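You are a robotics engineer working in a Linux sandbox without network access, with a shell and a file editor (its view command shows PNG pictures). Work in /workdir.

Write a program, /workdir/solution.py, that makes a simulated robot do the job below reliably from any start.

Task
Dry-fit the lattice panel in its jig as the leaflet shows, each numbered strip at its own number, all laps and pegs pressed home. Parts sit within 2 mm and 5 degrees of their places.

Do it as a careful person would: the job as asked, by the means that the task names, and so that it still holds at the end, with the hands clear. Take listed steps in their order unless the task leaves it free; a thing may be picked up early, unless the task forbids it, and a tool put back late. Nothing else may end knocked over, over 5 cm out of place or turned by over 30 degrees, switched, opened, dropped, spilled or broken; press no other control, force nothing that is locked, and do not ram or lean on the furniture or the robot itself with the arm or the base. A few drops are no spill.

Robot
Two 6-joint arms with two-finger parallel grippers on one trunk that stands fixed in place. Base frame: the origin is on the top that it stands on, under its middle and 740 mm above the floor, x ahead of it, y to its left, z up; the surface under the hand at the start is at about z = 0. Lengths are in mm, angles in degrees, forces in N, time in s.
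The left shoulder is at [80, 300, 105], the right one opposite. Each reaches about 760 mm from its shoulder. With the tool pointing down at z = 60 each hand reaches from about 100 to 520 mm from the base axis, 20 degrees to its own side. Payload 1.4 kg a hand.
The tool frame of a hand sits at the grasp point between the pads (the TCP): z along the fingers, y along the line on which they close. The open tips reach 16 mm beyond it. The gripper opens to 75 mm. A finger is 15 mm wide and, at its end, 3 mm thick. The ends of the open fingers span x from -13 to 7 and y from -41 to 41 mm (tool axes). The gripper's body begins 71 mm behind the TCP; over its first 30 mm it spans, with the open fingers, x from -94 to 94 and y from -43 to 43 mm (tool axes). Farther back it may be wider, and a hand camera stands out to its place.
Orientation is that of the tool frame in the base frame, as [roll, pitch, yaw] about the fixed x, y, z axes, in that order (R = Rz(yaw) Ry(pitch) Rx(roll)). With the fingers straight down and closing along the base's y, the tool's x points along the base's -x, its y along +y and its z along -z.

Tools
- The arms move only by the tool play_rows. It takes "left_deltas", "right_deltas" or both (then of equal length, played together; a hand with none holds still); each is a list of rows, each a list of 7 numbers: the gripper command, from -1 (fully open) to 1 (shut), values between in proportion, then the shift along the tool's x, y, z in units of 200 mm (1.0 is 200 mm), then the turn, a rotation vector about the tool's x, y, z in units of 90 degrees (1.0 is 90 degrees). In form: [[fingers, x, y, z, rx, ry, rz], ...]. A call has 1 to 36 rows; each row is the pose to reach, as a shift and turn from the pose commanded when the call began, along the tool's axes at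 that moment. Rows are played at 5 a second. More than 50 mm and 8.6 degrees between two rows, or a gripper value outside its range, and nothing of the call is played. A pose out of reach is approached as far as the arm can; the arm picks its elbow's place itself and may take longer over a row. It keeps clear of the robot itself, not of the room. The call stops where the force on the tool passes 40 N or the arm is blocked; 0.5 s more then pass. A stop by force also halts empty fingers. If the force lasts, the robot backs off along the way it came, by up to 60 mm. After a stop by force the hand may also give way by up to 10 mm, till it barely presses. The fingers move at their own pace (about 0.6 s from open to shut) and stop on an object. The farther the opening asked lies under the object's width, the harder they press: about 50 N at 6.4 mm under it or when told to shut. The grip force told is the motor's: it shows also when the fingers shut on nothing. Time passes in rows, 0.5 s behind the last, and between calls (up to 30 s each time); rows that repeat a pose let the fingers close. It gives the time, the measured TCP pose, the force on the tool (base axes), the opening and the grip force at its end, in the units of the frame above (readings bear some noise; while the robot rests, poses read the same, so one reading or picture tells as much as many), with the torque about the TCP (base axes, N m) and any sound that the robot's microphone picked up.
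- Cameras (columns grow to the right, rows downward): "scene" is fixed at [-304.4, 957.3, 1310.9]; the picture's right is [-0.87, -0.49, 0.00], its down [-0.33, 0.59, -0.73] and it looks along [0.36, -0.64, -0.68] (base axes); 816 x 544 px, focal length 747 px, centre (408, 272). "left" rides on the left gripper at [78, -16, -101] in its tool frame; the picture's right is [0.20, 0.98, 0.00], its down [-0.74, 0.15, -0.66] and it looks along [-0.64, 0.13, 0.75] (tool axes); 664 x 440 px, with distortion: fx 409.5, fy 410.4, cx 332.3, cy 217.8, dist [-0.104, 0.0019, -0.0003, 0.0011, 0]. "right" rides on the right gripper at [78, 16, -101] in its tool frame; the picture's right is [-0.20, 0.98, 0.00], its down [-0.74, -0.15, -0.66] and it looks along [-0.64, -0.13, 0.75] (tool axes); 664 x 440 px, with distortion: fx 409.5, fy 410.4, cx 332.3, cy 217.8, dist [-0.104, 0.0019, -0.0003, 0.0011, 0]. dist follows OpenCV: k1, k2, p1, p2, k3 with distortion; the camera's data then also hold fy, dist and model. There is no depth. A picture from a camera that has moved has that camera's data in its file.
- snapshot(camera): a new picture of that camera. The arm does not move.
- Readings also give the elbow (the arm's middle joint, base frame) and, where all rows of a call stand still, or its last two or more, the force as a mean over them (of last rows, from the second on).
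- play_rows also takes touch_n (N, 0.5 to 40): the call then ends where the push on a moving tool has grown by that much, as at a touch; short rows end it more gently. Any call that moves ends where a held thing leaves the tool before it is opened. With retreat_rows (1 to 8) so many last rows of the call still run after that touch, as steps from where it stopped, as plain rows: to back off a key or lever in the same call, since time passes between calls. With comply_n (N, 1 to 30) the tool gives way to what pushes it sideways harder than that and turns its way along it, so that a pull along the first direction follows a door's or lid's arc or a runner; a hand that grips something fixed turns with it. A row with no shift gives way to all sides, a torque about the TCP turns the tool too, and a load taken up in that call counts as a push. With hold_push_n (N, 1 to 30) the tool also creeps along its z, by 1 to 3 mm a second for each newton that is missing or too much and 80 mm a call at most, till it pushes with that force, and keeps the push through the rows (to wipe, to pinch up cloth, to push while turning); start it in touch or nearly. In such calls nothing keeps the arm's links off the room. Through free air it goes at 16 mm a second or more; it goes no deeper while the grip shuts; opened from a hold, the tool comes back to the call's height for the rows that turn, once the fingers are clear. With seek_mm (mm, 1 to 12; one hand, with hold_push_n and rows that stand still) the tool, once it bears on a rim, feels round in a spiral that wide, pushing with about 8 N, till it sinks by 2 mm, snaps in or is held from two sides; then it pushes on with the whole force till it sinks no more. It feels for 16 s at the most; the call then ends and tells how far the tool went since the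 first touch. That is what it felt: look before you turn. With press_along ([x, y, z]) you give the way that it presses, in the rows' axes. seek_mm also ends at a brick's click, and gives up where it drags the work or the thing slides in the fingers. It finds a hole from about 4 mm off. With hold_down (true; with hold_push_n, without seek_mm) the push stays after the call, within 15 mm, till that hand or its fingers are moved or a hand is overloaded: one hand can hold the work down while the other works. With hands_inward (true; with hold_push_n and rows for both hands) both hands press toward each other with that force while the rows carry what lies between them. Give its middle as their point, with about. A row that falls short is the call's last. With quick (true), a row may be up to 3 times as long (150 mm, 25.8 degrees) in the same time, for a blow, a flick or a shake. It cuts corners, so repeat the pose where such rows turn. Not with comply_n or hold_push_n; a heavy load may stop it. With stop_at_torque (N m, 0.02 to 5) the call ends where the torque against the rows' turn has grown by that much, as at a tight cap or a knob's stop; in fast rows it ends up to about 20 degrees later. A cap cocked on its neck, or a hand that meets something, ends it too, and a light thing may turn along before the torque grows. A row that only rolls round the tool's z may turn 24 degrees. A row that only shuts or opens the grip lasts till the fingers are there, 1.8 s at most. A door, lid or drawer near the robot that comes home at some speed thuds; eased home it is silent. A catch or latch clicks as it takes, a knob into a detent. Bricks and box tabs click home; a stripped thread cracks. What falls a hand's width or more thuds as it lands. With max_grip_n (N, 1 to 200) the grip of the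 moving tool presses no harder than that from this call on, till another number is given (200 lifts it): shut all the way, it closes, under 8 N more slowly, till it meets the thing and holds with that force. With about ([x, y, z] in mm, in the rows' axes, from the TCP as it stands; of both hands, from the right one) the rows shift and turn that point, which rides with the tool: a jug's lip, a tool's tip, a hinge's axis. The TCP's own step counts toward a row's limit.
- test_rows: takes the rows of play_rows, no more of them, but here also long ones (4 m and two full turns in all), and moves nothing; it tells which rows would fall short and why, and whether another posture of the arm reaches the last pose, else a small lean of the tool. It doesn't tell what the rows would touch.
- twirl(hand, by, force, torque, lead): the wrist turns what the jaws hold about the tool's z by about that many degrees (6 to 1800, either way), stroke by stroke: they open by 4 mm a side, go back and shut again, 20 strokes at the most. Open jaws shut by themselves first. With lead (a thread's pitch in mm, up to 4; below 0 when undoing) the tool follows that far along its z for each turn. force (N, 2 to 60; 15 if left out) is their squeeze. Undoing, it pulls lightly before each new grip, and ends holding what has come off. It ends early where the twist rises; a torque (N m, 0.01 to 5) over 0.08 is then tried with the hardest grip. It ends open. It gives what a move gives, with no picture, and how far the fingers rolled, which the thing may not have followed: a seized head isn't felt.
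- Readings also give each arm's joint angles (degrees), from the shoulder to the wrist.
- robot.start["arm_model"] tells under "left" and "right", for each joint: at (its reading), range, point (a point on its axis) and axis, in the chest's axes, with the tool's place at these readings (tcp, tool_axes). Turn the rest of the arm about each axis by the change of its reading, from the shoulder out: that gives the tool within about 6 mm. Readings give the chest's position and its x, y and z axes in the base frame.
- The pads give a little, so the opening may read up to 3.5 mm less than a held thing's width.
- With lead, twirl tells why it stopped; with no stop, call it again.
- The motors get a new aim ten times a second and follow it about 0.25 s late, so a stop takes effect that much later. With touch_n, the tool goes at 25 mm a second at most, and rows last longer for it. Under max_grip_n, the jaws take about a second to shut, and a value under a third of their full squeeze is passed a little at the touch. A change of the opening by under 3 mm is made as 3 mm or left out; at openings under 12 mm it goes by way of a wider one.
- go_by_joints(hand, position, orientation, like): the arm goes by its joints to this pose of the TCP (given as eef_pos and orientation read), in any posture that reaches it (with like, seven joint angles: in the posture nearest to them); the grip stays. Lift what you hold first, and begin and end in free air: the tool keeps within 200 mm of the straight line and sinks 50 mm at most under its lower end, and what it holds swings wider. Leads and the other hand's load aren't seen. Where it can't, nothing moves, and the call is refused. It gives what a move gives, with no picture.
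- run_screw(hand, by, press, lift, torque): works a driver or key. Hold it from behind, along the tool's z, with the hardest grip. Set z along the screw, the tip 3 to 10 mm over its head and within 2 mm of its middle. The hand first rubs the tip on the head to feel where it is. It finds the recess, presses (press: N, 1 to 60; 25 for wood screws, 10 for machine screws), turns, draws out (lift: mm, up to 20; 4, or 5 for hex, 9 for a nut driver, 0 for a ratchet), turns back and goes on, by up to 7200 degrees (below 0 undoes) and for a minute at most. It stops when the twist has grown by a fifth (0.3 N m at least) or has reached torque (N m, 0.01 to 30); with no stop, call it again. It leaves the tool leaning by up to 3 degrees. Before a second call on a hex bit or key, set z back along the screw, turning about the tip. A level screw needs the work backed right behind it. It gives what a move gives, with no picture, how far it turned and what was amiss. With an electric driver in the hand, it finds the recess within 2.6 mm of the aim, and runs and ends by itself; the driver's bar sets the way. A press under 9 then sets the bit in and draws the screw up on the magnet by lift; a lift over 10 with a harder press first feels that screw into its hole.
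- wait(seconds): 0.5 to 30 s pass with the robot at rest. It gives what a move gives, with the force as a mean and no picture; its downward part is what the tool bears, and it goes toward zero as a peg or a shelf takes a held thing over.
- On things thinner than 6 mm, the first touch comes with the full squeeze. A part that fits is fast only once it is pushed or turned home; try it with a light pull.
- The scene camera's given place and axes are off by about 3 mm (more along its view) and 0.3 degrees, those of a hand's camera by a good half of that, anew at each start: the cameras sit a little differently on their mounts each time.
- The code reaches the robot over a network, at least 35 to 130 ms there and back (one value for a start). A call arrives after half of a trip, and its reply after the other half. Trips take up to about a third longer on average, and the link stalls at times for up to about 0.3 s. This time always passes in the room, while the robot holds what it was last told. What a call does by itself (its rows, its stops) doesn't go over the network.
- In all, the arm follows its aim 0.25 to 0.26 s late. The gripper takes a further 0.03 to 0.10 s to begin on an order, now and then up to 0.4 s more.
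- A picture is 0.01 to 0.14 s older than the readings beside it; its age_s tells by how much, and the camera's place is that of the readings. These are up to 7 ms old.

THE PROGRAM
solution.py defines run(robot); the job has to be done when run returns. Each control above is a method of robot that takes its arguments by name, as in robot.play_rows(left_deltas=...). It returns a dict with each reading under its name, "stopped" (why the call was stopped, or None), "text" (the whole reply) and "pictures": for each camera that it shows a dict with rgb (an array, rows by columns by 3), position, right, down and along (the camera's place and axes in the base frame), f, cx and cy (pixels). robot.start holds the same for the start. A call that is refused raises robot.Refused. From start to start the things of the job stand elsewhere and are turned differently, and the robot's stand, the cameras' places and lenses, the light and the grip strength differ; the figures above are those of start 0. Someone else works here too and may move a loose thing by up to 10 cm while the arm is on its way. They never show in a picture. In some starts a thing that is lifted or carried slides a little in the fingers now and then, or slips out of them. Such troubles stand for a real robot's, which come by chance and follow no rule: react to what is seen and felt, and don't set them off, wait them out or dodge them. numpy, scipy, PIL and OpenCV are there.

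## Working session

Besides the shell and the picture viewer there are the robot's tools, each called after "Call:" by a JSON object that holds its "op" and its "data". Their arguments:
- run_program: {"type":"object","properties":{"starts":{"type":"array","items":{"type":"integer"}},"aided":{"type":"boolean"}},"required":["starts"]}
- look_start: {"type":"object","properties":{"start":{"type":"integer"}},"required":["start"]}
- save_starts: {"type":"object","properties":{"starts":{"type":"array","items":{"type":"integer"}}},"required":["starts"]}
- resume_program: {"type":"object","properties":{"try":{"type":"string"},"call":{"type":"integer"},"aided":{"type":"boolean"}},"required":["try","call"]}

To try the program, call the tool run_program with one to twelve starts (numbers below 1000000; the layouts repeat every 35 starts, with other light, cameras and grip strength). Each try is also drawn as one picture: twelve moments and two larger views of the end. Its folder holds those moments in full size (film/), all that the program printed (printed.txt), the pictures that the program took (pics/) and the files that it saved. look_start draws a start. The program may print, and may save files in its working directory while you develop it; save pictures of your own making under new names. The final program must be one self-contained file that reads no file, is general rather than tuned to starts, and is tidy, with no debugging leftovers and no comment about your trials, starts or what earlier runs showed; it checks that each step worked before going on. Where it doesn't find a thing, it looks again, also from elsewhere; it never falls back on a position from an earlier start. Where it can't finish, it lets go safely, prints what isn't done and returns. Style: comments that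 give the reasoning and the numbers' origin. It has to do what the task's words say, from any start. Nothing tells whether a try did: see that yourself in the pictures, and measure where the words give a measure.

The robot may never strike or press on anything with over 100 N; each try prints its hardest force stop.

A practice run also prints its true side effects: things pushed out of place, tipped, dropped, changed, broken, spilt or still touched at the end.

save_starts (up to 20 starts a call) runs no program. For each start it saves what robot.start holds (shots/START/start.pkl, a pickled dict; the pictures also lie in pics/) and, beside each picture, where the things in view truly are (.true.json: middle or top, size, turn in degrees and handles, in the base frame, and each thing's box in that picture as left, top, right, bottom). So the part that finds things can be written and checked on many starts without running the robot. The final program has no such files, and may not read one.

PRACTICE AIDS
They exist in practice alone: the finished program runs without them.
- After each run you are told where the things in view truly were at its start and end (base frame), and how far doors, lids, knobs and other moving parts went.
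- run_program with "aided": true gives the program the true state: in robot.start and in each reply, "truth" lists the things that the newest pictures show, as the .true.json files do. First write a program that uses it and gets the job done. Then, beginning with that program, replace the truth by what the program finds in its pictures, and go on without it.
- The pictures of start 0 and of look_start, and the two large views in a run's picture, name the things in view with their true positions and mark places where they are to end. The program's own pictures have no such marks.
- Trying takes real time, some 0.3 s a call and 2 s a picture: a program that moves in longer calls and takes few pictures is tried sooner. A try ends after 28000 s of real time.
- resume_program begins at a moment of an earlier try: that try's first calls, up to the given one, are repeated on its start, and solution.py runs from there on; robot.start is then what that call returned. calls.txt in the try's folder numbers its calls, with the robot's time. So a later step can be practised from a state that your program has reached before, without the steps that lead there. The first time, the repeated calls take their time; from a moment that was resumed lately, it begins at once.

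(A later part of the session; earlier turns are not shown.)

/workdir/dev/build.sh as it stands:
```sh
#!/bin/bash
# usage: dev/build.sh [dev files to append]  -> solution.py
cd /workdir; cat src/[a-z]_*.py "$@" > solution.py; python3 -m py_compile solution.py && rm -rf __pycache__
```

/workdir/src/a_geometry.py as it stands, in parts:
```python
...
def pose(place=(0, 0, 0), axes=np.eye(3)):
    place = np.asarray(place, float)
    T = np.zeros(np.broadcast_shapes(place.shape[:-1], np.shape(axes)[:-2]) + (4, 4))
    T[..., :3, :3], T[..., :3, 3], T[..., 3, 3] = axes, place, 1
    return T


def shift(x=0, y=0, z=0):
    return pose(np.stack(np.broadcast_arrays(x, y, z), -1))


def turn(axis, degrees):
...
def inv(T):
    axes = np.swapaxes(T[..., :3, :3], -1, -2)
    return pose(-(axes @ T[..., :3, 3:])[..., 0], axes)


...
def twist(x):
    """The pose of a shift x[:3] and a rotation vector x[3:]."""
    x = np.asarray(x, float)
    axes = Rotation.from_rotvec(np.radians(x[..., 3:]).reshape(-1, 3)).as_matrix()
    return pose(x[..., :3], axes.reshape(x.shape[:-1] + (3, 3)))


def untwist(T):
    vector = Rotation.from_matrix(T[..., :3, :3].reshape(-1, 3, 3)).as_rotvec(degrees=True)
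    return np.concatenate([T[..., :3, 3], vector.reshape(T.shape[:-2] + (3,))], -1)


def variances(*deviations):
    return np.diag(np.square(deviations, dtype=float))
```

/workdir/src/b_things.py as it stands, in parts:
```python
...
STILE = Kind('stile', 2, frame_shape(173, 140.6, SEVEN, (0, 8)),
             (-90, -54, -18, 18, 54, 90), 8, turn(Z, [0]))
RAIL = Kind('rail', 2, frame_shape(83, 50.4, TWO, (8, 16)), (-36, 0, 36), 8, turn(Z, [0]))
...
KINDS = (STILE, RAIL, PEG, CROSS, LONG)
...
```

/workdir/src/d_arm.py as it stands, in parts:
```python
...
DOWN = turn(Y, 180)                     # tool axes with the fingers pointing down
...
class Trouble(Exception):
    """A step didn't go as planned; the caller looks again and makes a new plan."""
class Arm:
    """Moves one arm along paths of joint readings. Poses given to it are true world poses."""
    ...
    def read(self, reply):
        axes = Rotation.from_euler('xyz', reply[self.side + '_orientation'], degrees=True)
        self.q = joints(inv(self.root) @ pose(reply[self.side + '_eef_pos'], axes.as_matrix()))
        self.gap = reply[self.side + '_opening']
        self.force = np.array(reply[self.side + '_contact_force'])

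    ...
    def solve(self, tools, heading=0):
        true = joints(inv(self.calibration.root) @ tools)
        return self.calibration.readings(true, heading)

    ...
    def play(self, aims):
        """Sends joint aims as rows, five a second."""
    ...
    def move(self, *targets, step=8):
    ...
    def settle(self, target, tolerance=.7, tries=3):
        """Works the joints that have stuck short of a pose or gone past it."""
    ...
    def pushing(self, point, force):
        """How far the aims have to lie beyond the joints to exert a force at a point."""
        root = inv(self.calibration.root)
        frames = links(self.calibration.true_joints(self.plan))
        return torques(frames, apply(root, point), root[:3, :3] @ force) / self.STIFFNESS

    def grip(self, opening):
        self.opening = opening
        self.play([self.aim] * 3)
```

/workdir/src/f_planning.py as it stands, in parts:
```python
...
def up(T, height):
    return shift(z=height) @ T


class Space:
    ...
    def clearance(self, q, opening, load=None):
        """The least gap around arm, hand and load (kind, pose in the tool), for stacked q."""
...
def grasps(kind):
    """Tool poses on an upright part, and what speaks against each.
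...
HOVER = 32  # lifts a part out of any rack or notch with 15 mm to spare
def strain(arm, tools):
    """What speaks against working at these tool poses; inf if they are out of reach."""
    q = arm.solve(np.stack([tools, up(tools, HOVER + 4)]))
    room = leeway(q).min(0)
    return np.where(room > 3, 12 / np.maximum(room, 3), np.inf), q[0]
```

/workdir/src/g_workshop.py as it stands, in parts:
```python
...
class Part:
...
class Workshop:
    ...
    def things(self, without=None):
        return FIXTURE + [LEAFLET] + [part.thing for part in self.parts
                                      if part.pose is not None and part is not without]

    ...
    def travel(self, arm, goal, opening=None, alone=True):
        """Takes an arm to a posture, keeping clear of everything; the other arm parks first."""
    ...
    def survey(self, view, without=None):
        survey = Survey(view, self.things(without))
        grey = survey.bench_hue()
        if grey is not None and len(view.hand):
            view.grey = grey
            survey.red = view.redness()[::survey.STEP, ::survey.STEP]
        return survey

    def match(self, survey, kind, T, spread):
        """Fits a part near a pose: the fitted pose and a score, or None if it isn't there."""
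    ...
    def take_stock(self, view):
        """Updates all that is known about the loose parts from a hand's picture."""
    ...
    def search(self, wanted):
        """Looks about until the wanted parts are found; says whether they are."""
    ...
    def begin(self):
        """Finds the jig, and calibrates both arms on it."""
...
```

View /workdir/tmp/a.png

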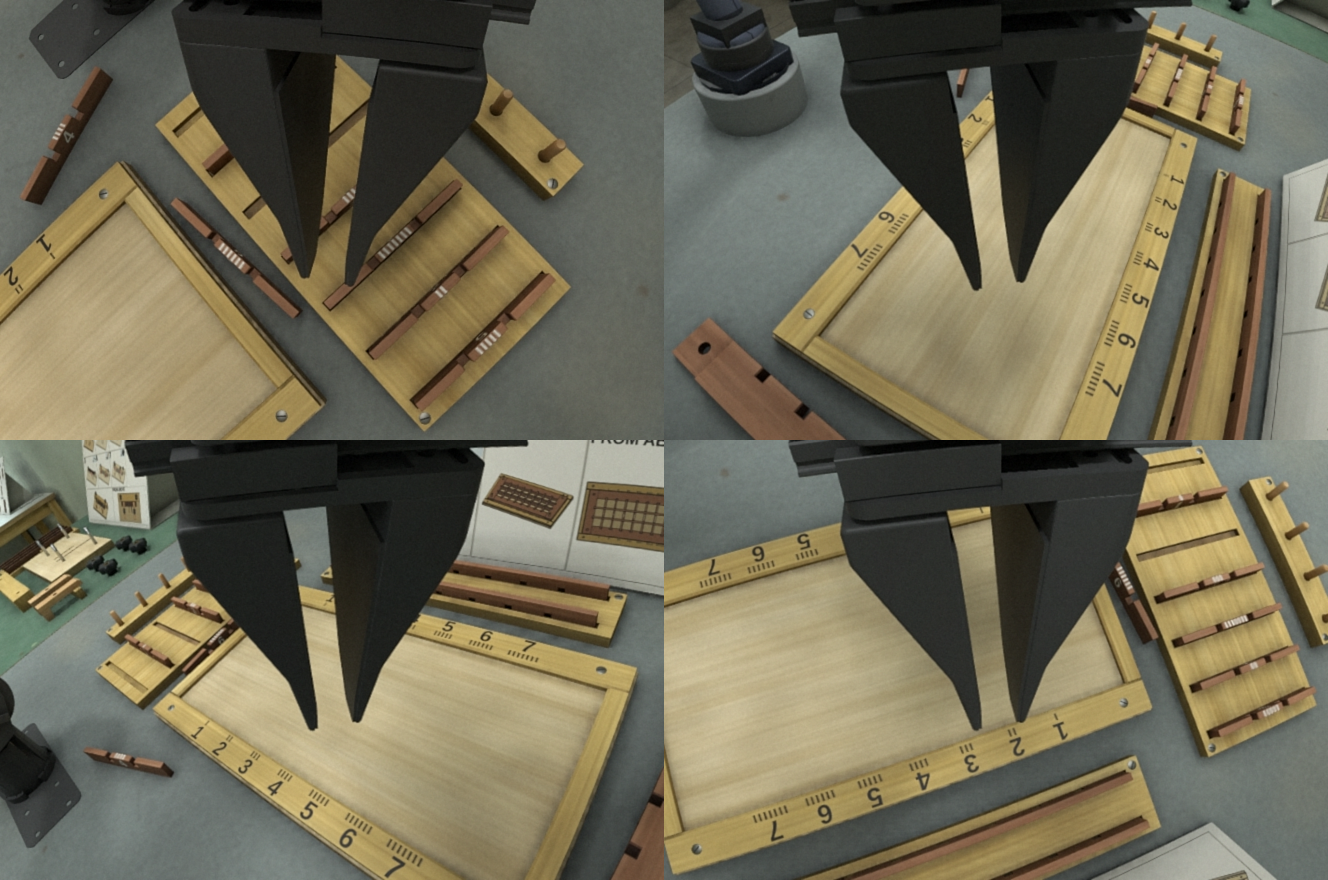

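```bash
cd /workdir && grep -n "array" runs/009_start3/printed.txt | cut -c1-900; ls runs; cat runs/00[678]*/printed.txt | head -60 | cut -c1-200
```

```text
12:[array([-7.16, -7.28, -3.15, -0.04, -0.63, -0.1 ]), array([-0.47,  0.18,  0.04, -1.02,  2.01,  2.27]), array([ 0.  ,  0.04, -0.  ,  0.65,  0.77,  0.  ]), array([0.12, 0.04, 0.03, 0.05, 0.06, 0.03]), array([-0.62,  0.13, -0.12,  0.03,  0.02,  0.04])] [1.31 1.38 2.85 0.19 0.32 0.64 0.66 0.36 0.64 0.61 0.17 0.28 0.   0.03 0.06 0.26 0.26 0.   0.05 0.03 0.03 0.03 0.03 0.03 0.58 0.67 1.01 0.11 0.13 0.14]
13:[array([-0.53, -6.3 , -3.05, -0.32, -0.7 , -0.21]), array([-0.96, -0.03,  0.13,  0.86,  3.37,  4.02]), array([ 0.  ,  0.05, -0.01,  0.43,  0.85,  0.  ]), array([0.12, 0.04, 0.03, 0.04, 0.06, 0.03]), array([ 0.22, -0.22, -0.04, -0.02,  0.05,  0.01])] [1.16 1.45 2.8  0.23 0.29 0.64 0.67 0.38 0.64 0.57 0.17 0.3  0.   0.03 0.06 0.18 0.27 0.   0.05 0.03 0.03 0.03 0.03 0.03 0.61 0.69 0.86 0.11 0.13 0.14]
003_start5
004_start0
005_start3
006_start2
007_start2
008_start2
009_start3
 right t 4.9 cmd [ 220. -185.   70.] err [-1.9  2.8 -0.7] rot [ 0.4  0.6 -0.1] F [1.3, 0.6, 0.2] open 75.0 0.0 None
 right t 6.7 cmd [ 220. -185.   70.] err [-1.7  2.7 -1. ] rot [ 0.4  0.6 -0.2] F [1.5, 0.5, 0.3] open 56.0 0.1 None
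 right t 8.5 cmd [ 220. -185.   70.] err [-1.2  3.1 -0.6] rot [ 0.5  0.3 -0.3] F [-0.1, 0.4, -0.3] open 38.0 0.0 None
 right t 10.4 cmd [ 220. -185.   70.] err [-1.3  2.9 -0.6] rot [ 0.6  0.3 -0. ] F [0.9, 1.1, 0.8] open 19.0 0.0 None
 right t 12.2 cmd [ 220. -185.   70.] err [-1.4  3.2 -0.6] rot [ 0.6  0.3 -0.1] F [0.7, 0.2, 0.3] open 8.0 0.0 None
 right t 14.0 cmd [ 220. -185.   70.] err [-1.2  2.9 -0.6] rot [ 0.6  0.3 -0.1] F [0.0, -0.4, 1.0] open 0.0 45.2 None
 left t 19.5 cmd [300. 330. 100.] err [ 0.6 -2.1 -1.9] rot [-0.2  0.4 -0.1] F [0.7, -0.1, 0.4] open 75.0 0.0 None
 left t 21.6 cmd [300. 330. 100.] err [-0.6 -1.9 -2.2] rot [-0.2  0.3 -0.1] F [0.9, 0.9, 0.5] open 56.0 0.0 None
 left t 23.4 cmd [300. 330. 100.] err [-0.6 -1.6 -2.1] rot [-0.2  0.3  0. ] F [1.2, 0.0, 1.4] open 38.0 0.0 None
 left t 25.2 cmd [300. 330. 100.] err [-0.6 -1.8 -2.1] rot [-0.2  0.3  0. ] F [1.4, -1.4, 0.6] open 19.0 0.1 None
 left t 27.0 cmd [300. 330. 100.] err [-0.6 -1.4 -2. ] rot [-0.2  0.3 -0.1] F [0.6, 0.7, -0.2] open 8.0 0.0 None
 left t 28.7 cmd [300. 330. 100.] err [-0.6 -1.4 -2. ] rot [-0.2  0.3 -0.1] F [1.5, -0.8, 1.2] open 0.0 44.7 None
steps
0.00 [ 0.09  0.43 -0.52  0.76  0.46  0.11] [1.7 1.3 0.4]
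0.25 [ 0.06  0.38 -0.08  0.56  0.47  0.15] [1.8 0.4 0.5]
0.50 [0.59 0.36 0.47 0.43 0.51 0.21] [ 0.3  0.  -0.7]
0.75 [0.83 0.41 0.71 0.64 0.54 0.37] [1.4 1.3 0.4]
1.00 [0.98 0.49 0.66 0.89 0.75 0.72] [-1.5 -1.2  0.8]
1.25 [1.02 0.92 0.95 1.26 1.12 1.08] [-1.  -0.5 -0.9]
1.50 [1.41 1.09 1.12 1.33 1.04 1.09] [-0.2  0.   0.5]
1.75 [1.52 1.2  1.8  1.33 1.36 1.59] [ 0.9  0.  -0.2]
2.00 [1.66 1.31 1.78 1.72 1.67 1.75] [-0.7  1.  -0.1]
1.75 [1.59 1.39 1.94 1.58 1.68 1.73] [ 0.  -0.2 -0.6]
1.50 [1.39 1.35 1.98 1.48 1.57 1.82] [-0.9  0.4 -0.3]
1.25 [1.39 1.35 1.82 1.24 1.58 1.42] [-1.  -0.6 -1.4]
1.00 [1.25 1.29 1.73 1.21 1.28 1.16] [-0.2  0.3 -2.1]
0.75 [0.86 1.2  1.51 0.91 1.26 0.94] [-0.5  0.7  0.4]
0.50 [0.82 1.15 1.13 0.77 0.82 0.88] [ 0.2 -0.4 -1. ]
0.25 [0.56 0.93 0.9  0.25 0.37 0.34] [0.8 0.3 0.5]
0.00 [0.27 0.67 0.64 0.07 0.41 0.34] [ 1.   0.4 -0.7]
-0.25 [ 0.08  0.43  0.15  0.02  0.05 -0.18] [-0.8 -0.8 -1. ]
-0.50 [-0.38  0.36 -0.05 -0.31 -0.   -0.42] [-0.1 -0.7 -1. ]
-0.75 [-0.53  0.11 -0.42 -0.47 -0.28 -0.57] [-0.5 -0.1 -0.7]
-1.00 [-0.76 -0.57 -0.45 -0.92 -0.7  -0.94] [ 0.3  0.6 -0.1]
-1.25 [-1.06 -0.65 -0.74 -1.22 -0.99 -1.24] [-1.7  0.1 -0.6]
-1.50 [-1.34 -1.06 -0.88 -1.76 -1.11 -1.35] [1.6 0.3 0.9]
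-1.75 [-1.4  -0.99 -1.22 -1.73 -1.48 -1.88] [ 0.  -0.1 -0.8]
-2.00 [-1.55 -1.25 -1.45 -2.12 -1.89 -1.93] [-0.2 -0.3 -0.3]
-1.75 [-1.57 -1.29 -1.39 -2.14 -1.79 -1.91] [-0.1 -0.5 -1. ]
-1.50 [-1.42 -1.33 -1.29 -2.11 -1.78 -1.86] [2.1 0.8 0.3]
-1.25 [-1.27 -1.27 -1.29 -1.7  -1.5  -1.61] [0.6 0.2 0. ]
-1.00 [-1.07 -1.16 -1.18 -1.34 -1.22 -1.42] [-2.1 -0.3 -0.2]
-0.75 [-0.69 -1.11 -0.87 -1.22 -1.15 -1.1 ] [0.8 1.  0.7]
-0.50 [-0.65 -1.01 -0.56 -0.76 -0.83 -0.65] [-1.3 -1.2 -0.5]
-0.25 [-0.42 -0.8  -0.17 -0.79 -0.47 -0.37] [0.7 0.1 0.4]
0.00 [-0.37 -0.55  0.07 -0.42 -0.08 -0.13] [-0.9 -0.5  0.4]
dither
[-0.1   0.06  0.5  -0.27  0.03 -0.  ]
[-0.09  0.06  0.32 -0.16  0.04 -0.03]
[-0.06  0.19  0.1   0.18 -0.08  0.17]
[-0.03  0.06  0.34 -0.09  0.04  0.04]
[-0.15  0.11  0.3  -0.35 -0.04  0.42]
[-0.12  0.09  0.44 -0.04  0.15  0.13]
[-0.06  0.26  0.22 -0.24 -0.09  0.04]
[-0.12  0.26  0.21 -0.16 -0.01 -0.01]
slow dither
[ 0.15 -0.03  0.53 -0.09 -0.03 -0.13]
[-0.02  0.2   0.09  0.06  0.05  0.14]
[ 0.08  0.06  0.25 -0.02  0.03  0.17]
[ 0.04  0.2   0.07  0.1  -0.04  0.  ]
```

```bash
cd /workdir && cat > src/h_handling.py <<'E'
# ------------------------------------------------------------------------------------------------
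# Taking parts up and putting them down
# ------------------------------------------------------------------------------------------------

GRASPS = {kind: grasps(kind) for kind in KINDS}


class Handler(Workshop):
    def ways_to_hold(self, arm, part, T, held):
        """For each grasp (a tool pose on the part) with the part at T: cost, tool pose, opening."""
        kind = part.kind
        tools = T @ kind.alike[:, None] @ held
        costs, q = strain(arm, tools)
        openings, usable = np.zeros(costs.shape), np.isfinite(costs)
        if usable.any():
            space = self.space(arm, part, parked=True)
            # The fingertips go down to 1.5 mm over rack or fence; the room beside them and around
            # the arm shows in the gap that is left a little higher up.
            higher = arm.solve(up(tools[usable], 6))
            widths = kind.width + np.array([9, 14, 20])
            tight = np.array([np.where(space.clearance(q[usable], width) > .5,
                                       20 / space.clearance(higher, width).clip(.1, 7)
                                       + 30 / (width - kind.width), np.inf) for width in widths])
            costs[usable] += tight.min(0)
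            openings[usable] = widths[tight.argmin(0)]
        best = costs.argmin(0), np.arange(len(held))
        return costs[best], tools[best], openings[best]

    def grasp_costs(self, part, T):
        """By arm and grasp."""
        held, costs = GRASPS[part.kind]
        return np.array([self.ways_to_hold(arm, part, T, held)[0] + costs / 2 for arm in self.arms])

    def pick(self, part, arm, grasp):
        """Takes a part up, after a last look at it from above."""
        kind = part.kind
        _, (tool,), (opening,) = self.ways_to_hold(arm, part, part.pose, GRASPS[kind][0][[grasp]])
        held = inv(part.pose) @ tool
        self.travel(arm, arm.solve(up(tool, HOVER)), opening)
        view = self.look(arm)
        found = self.match(self.survey(view, part), kind, part.pose, (2, 2, 1, .2, .2, 1))
        if found is None:
            self.take_stock(view)
            raise Trouble(f'the {kind.name} is not where it was')
        trace('refit', untwist(inv(part.pose) @ found[0]))
        part.pose = found[0]
        tool = part.pose @ held
        arm.move(up(tool, kind.depth + 6))
        arm.settle(up(tool, kind.depth + 6), 1)
        arm.move(tool, step=4)
        arm.settle(tool, 1, 2)
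        miss = untwist(inv(tool) @ arm.tool)
        trace('at grasp', miss, arm.force)
        arm.grip(0)
        miss = untwist(inv(tool) @ arm.tool)
        trace('gripped', miss, arm.gap, arm.force)
        # The pads centre the part and square it to themselves.
        arm.load = part, inv(held @ twist(miss * (1, 0, 1, 0, 1, 0)))
        part.pose = None
        arm.move(up(tool, HOVER), step=5)
        trace('lifted', arm.gap, arm.force)

    def look_in_hand(self, arm):
        """Looks past the held part, and measures how it sits in the fingers."""
        part, seat = arm.load
        view = self.look(arm)
        tool = view.camera @ inv(arm.calibration.mount)
        fit = Fit(view, view.hand[1:], view.hand[:1] + self.things(), tool,
                  variances(1.2, .6, .7, .3, .6, .3))
        trace('in hand', fit.x, fit.share, fit.count)
        arm.load = part, seat @ pose() if fit.share < .4 else twist(fit.x) @ seat
        return view

    def bring(self, arm, T, height):
        """Carries the held part to some height over T; returns the pose that it is to get there."""
        part, seat = arm.load
        (cost,), (tool,), _ = self.ways_to_hold(arm, part, T, inv(seat)[None])
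        if np.isinf(cost):
            raise Trouble(f'the {part.kind.name} can not be brought there as it is held')
        self.travel(arm, arm.solve(up(tool, HOVER)))
        arm.move(up(tool, height), step=5)
        self.look_in_hand(arm)
        return tool @ seat

    def release(self, arm, T):
        part, _ = arm.load
        arm.grip(part.kind.width + 9)
        arm.load, part.pose = None, T
        arm.move(up(arm.planned, HOVER), step=6)


E
cat > dev/dbg.py <<'E'


# ---- dev only ----
import pickle, time, traceback, io, glob, os
np.set_printoptions(precision=2, suppress=True, linewidth=200)
class Spy:
    def __init__(s, robot): s.r=robot; s.start=robot.start; s.Refused=robot.Refused; s.n=0; s.pics=0; s.truth=None; s.clock=0; s.rows=[]
    def __getattr__(s, name):
        def call(**kw):
            s.n+=1; rep=getattr(s.r,name)(**kw); s.last=rep; s.clock=rep.get('clock',s.clock)
            if name=='snapshot': s.pics+=1; s.truth=rep.get('truth')
            odd=[l for l in rep['text'].split('\n') if l.strip() and not l.startswith(('left_','right_','chest','clock','left j','right j'))]
            if name!='snapshot' and (rep.get('stopped') or any(w in rep['text'] for w in ('out of reach','sound','heard','click','thud')) or 'seek_mm' in kw): print('  !',s.n,odd)
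            return rep
        return call
SPY=[None]
def trace(*a):
    if TRACE: print('   ',SPY[0].n,*[round(float(x),2) if isinstance(x,(float,np.floating)) else x for x in a])
TRACE=True
LOOKS=[]
_Fit=Fit
class Fit(_Fit):
    last=None
    def __init__(s,*a): super().__init__(*a); Fit.last=s
_look=Workshop.look
def look(self,arm):
    v=_look(self,arm); f=Fit.last
    if VERBOSE or (f.count>50 and not v.anchored): print('    %d look'%self.robot.n,arm.side,f.x,round(f.share,2),f.count)
    LOOKS.append(dict(n=self.robot.n,side=arm.side,camera=v.camera,q=arm.q,aim=arm.aim,heading=arm.heading,gap=arm.gap,anchored=v.anchored,info=f.information,mount=arm.calibration.mount,load=arm.load and (arm.load[0].kind.name,arm.load[1]),grey=v.grey,
        parts=[(p.kind.name,p.pose,p.fitted) for p in self.parts],truth=self.robot.truth,base=self.base))
    return v
Workshop.look=look
VERBOSE=False
def listing(w):
    for p in w.parts: print('  ',p.kind.name,None if p.pose is None else untwist(p.pose),p.number or '','fitted' if p.fitted else '')
def dump(): pickle.dump(LOOKS,open('looks.pkl','wb'))
# checkpoints
def _cls(): return {c.__name__:c for c in globals().values() if isinstance(c,type) and c.__module__==Part.__module__}
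def save(w):
    names=_cls()
    class P(pickle.Pickler):
        def persistent_id(s,o):
            if isinstance(o,Kind): return ('kind',o.name)
            if isinstance(o,Spy): return ('robot',)
            if isinstance(o,type) and o.__name__ in names: return ('class',o.__name__)
    keep={}
    for k,v in w.views.items():
        keep[k]=dict(v.__dict__)
        for a in ('rgb','ycc','hue'): v.__dict__.pop(a,None)
        v.hand=[]
    with open('ck_%d.pkl'%w.robot.n,'wb') as f: P(f).dump(w)
    for k,v in w.views.items(): v.__dict__.update(keep[k])
def load(robot,run,n):
    names=_cls(); spy=Spy(robot); spy.n=n; SPY[0]=spy
    class U(pickle.Unpickler):
        def persistent_load(s,p): return {k.name:k for k in KINDS}[p[1]] if p[0]=='kind' else spy if p[0]=='robot' else names[p[1]]
    return U(open(glob.glob('/workdir/runs/%s*/ck_%d.pkl'%(run,n))[0],'rb')).load()
def fresh(robot,cls):
    SPY[0]=Spy(robot); return cls(SPY[0])
E
cat > dev/x2.py <<'E'
def off(arm,G): return untwist(inv(G)@arm.tool@arm.load[1])
def best(w,parts,G):
    opts=[]
    for p in parts:
        c=w.grasp_costs(p,p.pose)+w.grasp_costs(p,G); a,g=np.unravel_index(c.argmin(),c.shape); opts.append((c.min(),p,w.arms[a],g))
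    c,p,a,g=min(opts,key=lambda o:o[0]); print('cost',c,a.side,untwist(GRASPS[p.kind][0][g])); return p,a,g
def put(w,arm,G,entry,bias=(0,0)):
    part=arm.load[0]
    G=w.bring(arm,G,entry+5); tool=shift(*bias)@G@inv(arm.load[1])
    trace('hover',off(arm,G),arm.force)
    arm.move(up(tool,entry+2),step=2); arm.settle(up(tool,entry+2),.5,4); trace('settled',off(arm,G),arm.force)
    arm.move(up(tool,-1),step=2); trace('down',off(arm,G),arm.force)
    arm.plan=arm.solve(tool)
    for F in (5,15,25):
        arm.play([arm.plan+arm.pushing(G[:3,3],np.array([0,0,-F]))]*3); trace('push',F,off(arm,G),arm.force,arm.aim-arm.q)
    arm.play([arm.plan]*3); trace('relaxed',off(arm,G),arm.force)
    w.look_in_hand(arm); trace('looked',off(arm,G))
    w.release(arm,G); part.fitted=True
    v=w.look(arm)
    f=Fit(v,[part.thing],w.things(part)+v.hand,G,variances(1,1,2,1,1,1)); trace('result',f.x,f.share,f.count)
def run(robot):
    w=fresh(robot,Handler); t=time.process_time()
    global VERBOSE
    try:
        w.begin(); print(w.search([p for p in w.parts if p.kind in (STILE,RAIL)])); listing(w); save(w); print('ck',w.robot.n)
        VERBOSE=True
        for kind,G,e,b in ((STILE,shift(67,0,12)@turn(Z,90),6,(0,0)),(STILE,shift(-67,0,12)@turn(Z,-90),6,(0,0))):
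            p,a,g=best(w,[p for p in w.parts if p.kind is kind and not p.fitted],G)
            w.pick(p,a,g); put(w,a,G,e,b); save(w); print('ck',w.robot.n)
    except Exception: traceback.print_exc()
    dump()
E
dev/build.sh dev/dbg.py dev/x2.py
```

```text
(no output)
```

Call:
{"op": "run_program", "data": {"starts": [3]}}

```text
start 3: the program ran to its end; ended at 317 s after 107 calls; force stops 0; side effects: panel stile1 is still touched; picture: runs/010_start3/film.png
truly, at the start (base frame, mm): frame stile middle [321.0, -219.0, 8.0], turned -5.0 degrees; frame rail middle [352.0, -410.0, 8.0], turned 60.0 degrees; frame stile middle [346.0, -291.0, 8.0], turned -2.0 degrees; frame rail middle [513.0, -419.0, 8.0], turned -45.0 degrees; numbered cross strip middle [147.0, 181.0, 9.0], turned -69.0 degrees; numbered cross strip middle [253.0, 305.0, 16.0], turned -90.0 degrees; numbered cross strip middle [310.0, 222.0, 9.0], turned 6.0 degrees; numbered cross strip middle [335.0, 305.0, 16.0], turned -90.0 degrees; numbered cross strip middle [376.0, 305.0, 16.0], turned -90.0 degrees; numbered cross strip middle [417.0, 305.0, 16.0], turned -90.0 degrees; numbered cross strip middle [458.0, 305.0, 16.0], turned -90.0 degrees; long notched strip middle [461.0, 15.0, 16.0], turned -90.0 degrees; long notched strip middle [499.0, 15.0, 16.0], turned -90.0 degrees; corner peg middle [267.0, 420.0, 23.0], turned -90.0 degrees; corner peg middle [312.0, 420.0, 23.0], turned -90.0 degrees; corner peg middle [357.0, 420.0, 23.0], turned -90.0 degrees
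truly, at the end (base frame, mm): frame stile middle [321.0, -219.0, 8.0], turned -5.0 degrees; frame rail middle [352.0, -410.0, 8.0], turned 60.0 degrees; frame stile middle [375.0, 15.0, 20.0], turned 90.0 degrees; frame rail middle [513.0, -419.0, 8.0], turned -45.0 degrees; numbered cross strip middle [147.0, 181.0, 9.0], turned -69.0 degrees; numbered cross strip middle [253.0, 305.0, 16.0], turned -90.0 degrees; numbered cross strip middle [310.0, 222.0, 9.0], turned 6.0 degrees; numbered cross strip middle [335.0, 305.0, 16.0], turned -90.0 degrees; numbered cross strip middle [376.0, 305.0, 16.0], turned -90.0 degrees; numbered cross strip middle [417.0, 305.0, 16.0], turned -90.0 degrees; numbered cross strip middle [458.0, 305.0, 16.0], turned -90.0 degrees; long notched strip middle [461.0, 15.0, 16.0], turned -90.0 degrees; long notched strip middle [499.0, 15.0, 16.0], turned -90.0 degrees; corner peg middle [267.0, 420.0, 23.0], turned -90.0 degrees; corner peg middle [312.0, 420.0, 23.0], turned -90.0 degrees; corner peg middle [357.0, 420.0, 23.0], turned -90.0 degrees
   -0.04 -173.45] 6 
   cross strip [-56.97 290.25   6.54   0.04  -0.    89.94]  
   cross strip [-163.    165.97   -0.38   -0.03    0.01  110.99] 4 
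   cross strip [147.93 289.51   7.42   0.15  -0.08  90.15]  
   long strip [189.   0.   7.   0.   0.  90.]  
   long strip [151.   0.   7.   0.   0.  90.]  
ck 86
cost 10.121341751406028 right [-20.32   0.    24.71   0.   170.     0.  ]
    88 look right [ 0.62 -0.25  1.21  0.21 -0.01  0.12] 0.75 122
    88 refit [-1.71  1.88  1.55 -0.03 -0.13  0.04]
    92 at grasp [ 0.79  0.17 -0.04 -0.05  0.3  -0.2 ] [ 0.5 -0.3  1.1]
    93 gripped [ 1.41 -0.34  1.21  0.25  0.23 -0.2 ] 31.2 [-0.4 -0.3  2.3]
    94 lifted 31.2 [ 0.2  0.6 -1. ]
    97 look right [ 0.89  0.79  0.16 -0.05 -0.1  -0.03] 0.74 270
    97 in hand [-0.27  0.15  0.23  0.13 -0.36  0.21] 0.65 105
    97 hover [-0.82  3.38  7.92  0.37  0.05 -0.26] [-0.5  0.  -1.3]
    102 settled [-1.93  2.09  4.32  0.4   0.49 -0.  ] [-0.7  0.9 -1.7]
    103 down [-0.6   1.41 -0.36  0.17  0.1   0.07] [-0.1  0.1  5.2]
    104 push 5 [-1.43  0.92 -0.55  0.13  0.06 -0.03] [-0.1  0.2  4.2] [-0.02  1.71  0.41  0.41 -0.13 -0.05]
    105 push 15 [-1.06  1.79 -2.17  0.19  0.29  0.09] [ 0.3  0.6 17.3] [-0.15  4.57  2.25  0.81 -0.15 -0.  ]
    106 push 25 [-2.03  3.14 -4.26  0.51  0.76  0.12] [-1.4  0.2 21.3] [-0.19  7.3   4.19  0.95 -0.2   0.03]
Traceback (most recent call last):
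  File "solution.py", line 746, in play
    reply = self.robot.play_rows(**{self.side + '_deltas': rows.tolist()})
  File "solution.py", line 1531, in call
    s.n+=1; rep=getattr(s.r,name)(**kw); s.last=rep; s.clock=rep.get('clock',s.clock)
                ~~~~~~~~~~~~~~~~~^^^^^^
Refused: row 1 steps farther than a row can; nothing moved

During handling of the above exception, another exception occurred:

Traceback (most recent call last):
  File "solution.py", line 1609, in run
    w.pick(p,a,g); put(w,a,G,e,b); save(w); print('ck',w.robot.n)
                   ~~~^^^^^^^^^^^
  File "solution.py", line 1596, in put
    arm.play([arm.plan]*3); trace('relaxed',off(arm,G),arm.force)
    ~~~~~~~~^^^^^^^^^^^^^^
  File "solution.py", line 749, in play
    raise Trouble(f'the {self.side} arm refused a move: {refusal}')
<run_path>.Trouble: the right arm refused a move: row 1 steps farther than a row can; nothing moved
```

```bash
cd /workdir && python3 - <<'E'
import re
s=open('dev/dbg.py').read()
s=s.replace("            if name=='snapshot': s.pics+=1;","            CALLS.append((s.n,name,kw,{k:v for k,v in rep.items() if k not in ('pictures','text','truth')}))\n            if name=='snapshot': s.pics+=1;")
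s=s.replace("SPY=[None]","SPY=[None]; CALLS=[]; PLAYS=[]\n_play=Arm.play\ndef play(self,aims):\n    try: _play(self,aims)\n    finally: PLAYS.append(dict(n=SPY[0].n,side=self.side,aims=np.array(aims),q=self.q,plan=self.plan,force=self.force,joints=np.array(SPY[0].last[self.side+'_joint angles']),pos=np.array(SPY[0].last[self.side+'_eef_pos']),load=bool(self.load)))\nArm.play=play")
s=s.replace("def dump(): pickle.dump(LOOKS,open('looks.pkl','wb'))","def dump(): pickle.dump(LOOKS,open('looks.pkl','wb')); pickle.dump((CALLS,PLAYS),open('calls.pkl','wb'))")
open('dev/dbg.py','w').write(s)
E
cat > dev/x3.py <<'E'
def run(robot):
    w=load(robot,'010',86); arm=w.arms[1]
    try:
        tool=shift(0,-100,70)@turn(Z,90)@DOWN
        w.travel(arm,arm.solve(tool)); q0=arm.plan; rng=np.random.default_rng(1)
        for k in range(6): arm.play([q0])
        print('A',w.robot.n)
        for d in np.r_[np.arange(0,1.5,.1),np.arange(1.5,-1.5,-.1),np.arange(-1.5,0,.1)]: arm.play([q0+d])
        print('B',w.robot.n)
        for k in range(30):
            a=arm.aim; b=q0+rng.uniform(-2,2,6); arm.play(np.linspace(a,b,9)[1:])
        print('C',w.robot.n)
        for k in range(30):
            b=q0+rng.uniform(-1,1,6); t=np.arange(16); arm.play(b+((-1)**(t//2)*np.linspace(1,0,16))[:,None]*arm.FRICTION*3)
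        print('D',w.robot.n)
        for k in range(30):
            b=q0+rng.uniform(-1,1,6); t=np.arange(16); arm.play(b+((-1)**(t)*np.linspace(1,0,16))[:,None]*arm.FRICTION*4)
    except Exception: traceback.print_exc()
    dump()
E
dev/build.sh dev/dbg.py dev/x3.py; sed -n 84,88p runs/010_start3/calls.txt
```

```text
84 274.4 s play_rows
85 281.6 s play_rows
86 281.7 s snapshot
87 289.2 s play_rows
88 289.3 s snapshot
```

Call:
{"op": "resume_program", "data": {"try": "010_start3", "call": 86}}

```text
start 3: the program ran to its end; ended at 523 s after 128 calls; force stops 0; side effects: none; picture: runs/011_start3/film.png
truly, at the start (base frame, mm): frame stile middle [321.0, -219.0, 8.0], turned -5.0 degrees; frame rail middle [352.0, -410.0, 8.0], turned 60.0 degrees; frame stile middle [346.0, -291.0, 8.0], turned -2.0 degrees; frame rail middle [513.0, -419.0, 8.0], turned -45.0 degrees; numbered cross strip middle [147.0, 181.0, 9.0], turned -69.0 degrees; numbered cross strip middle [253.0, 305.0, 16.0], turned -90.0 degrees; numbered cross strip middle [310.0, 222.0, 9.0], turned 6.0 degrees; numbered cross strip middle [335.0, 305.0, 16.0], turned -90.0 degrees; numbered cross strip middle [376.0, 305.0, 16.0], turned -90.0 degrees; numbered cross strip middle [417.0, 305.0, 16.0], turned -90.0 degrees; numbered cross strip middle [458.0, 305.0, 16.0], turned -90.0 degrees; long notched strip middle [461.0, 15.0, 16.0], turned -90.0 degrees; long notched strip middle [499.0, 15.0, 16.0], turned -90.0 degrees; corner peg middle [267.0, 420.0, 23.0], turned -90.0 degrees; corner peg middle [312.0, 420.0, 23.0], turned -90.0 degrees; corner peg middle [357.0, 420.0, 23.0], turned -90.0 degrees
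truly, at the end (base frame, mm): frame stile middle [321.0, -219.0, 8.0], turned -5.0 degrees; frame rail middle [352.0, -410.0, 8.0], turned 60.0 degrees; frame stile middle [346.0, -291.0, 8.0], turned -2.0 degrees; frame rail middle [513.0, -419.0, 8.0], turned -45.0 degrees; numbered cross strip middle [147.0, 181.0, 9.0], turned -69.0 degrees; numbered cross strip middle [253.0, 305.0, 16.0], turned -90.0 degrees; numbered cross strip middle [310.0, 222.0, 9.0], turned 6.0 degrees; numbered cross strip middle [335.0, 305.0, 16.0], turned -90.0 degrees; numbered cross strip middle [376.0, 305.0, 16.0], turned -90.0 degrees; numbered cross strip middle [417.0, 305.0, 16.0], turned -90.0 degrees; numbered cross strip middle [458.0, 305.0, 16.0], turned -90.0 degrees; long notched strip middle [461.0, 15.0, 16.0], turned -90.0 degrees; long notched strip middle [499.0, 15.0, 16.0], turned -90.0 degrees; corner peg middle [267.0, 420.0, 23.0], turned -90.0 degrees; corner peg middle [312.0, 420.0, 23.0], turned -90.0 degrees; corner peg middle [357.0, 420.0, 23.0], turned -90.0 degrees
A 93
B 153
C 183
D 213
Traceback (most recent call last):
  File "solution.py", line 746, in play
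    reply = self.robot.play_rows(**{self.side + '_deltas': rows.tolist()})
  File "solution.py", line 1531, in call
    s.n+=1; rep=getattr(s.r,name)(**kw); s.last=rep; s.clock=rep.get('clock',s.clock)
                ~~~~~~~~~~~~~~~~~^^^^^^
Refused: row 2 steps farther than a row can; nothing moved

During handling of the above exception, another exception occurred:

Traceback (most recent call last):
  File "solution.py", line 1603, in run
    b=q0+rng.uniform(-1,1,6); t=np.arange(16); arm.play(b+((-1)**(t)*np.linspace(1,0,16))[:,None]*arm.FRICTION*4)
                                               ~~~~~~~~^^^^^^^^^^^^^^^^^^^^^^^^^^^^^^^^^^^^^^^^^^^^^^^^^^^^^^^^^^
  File "solution.py", line 1541, in play
    try: _play(self,aims)
         ~~~~~^^^^^^^^^^^
  File "solution.py", line 749, in play
    raise Trouble(f'the {self.side} arm refused a move: {refusal}')
<run_path>.Trouble: the right arm refused a move: row 2 steps farther than a row can; nothing moved
```

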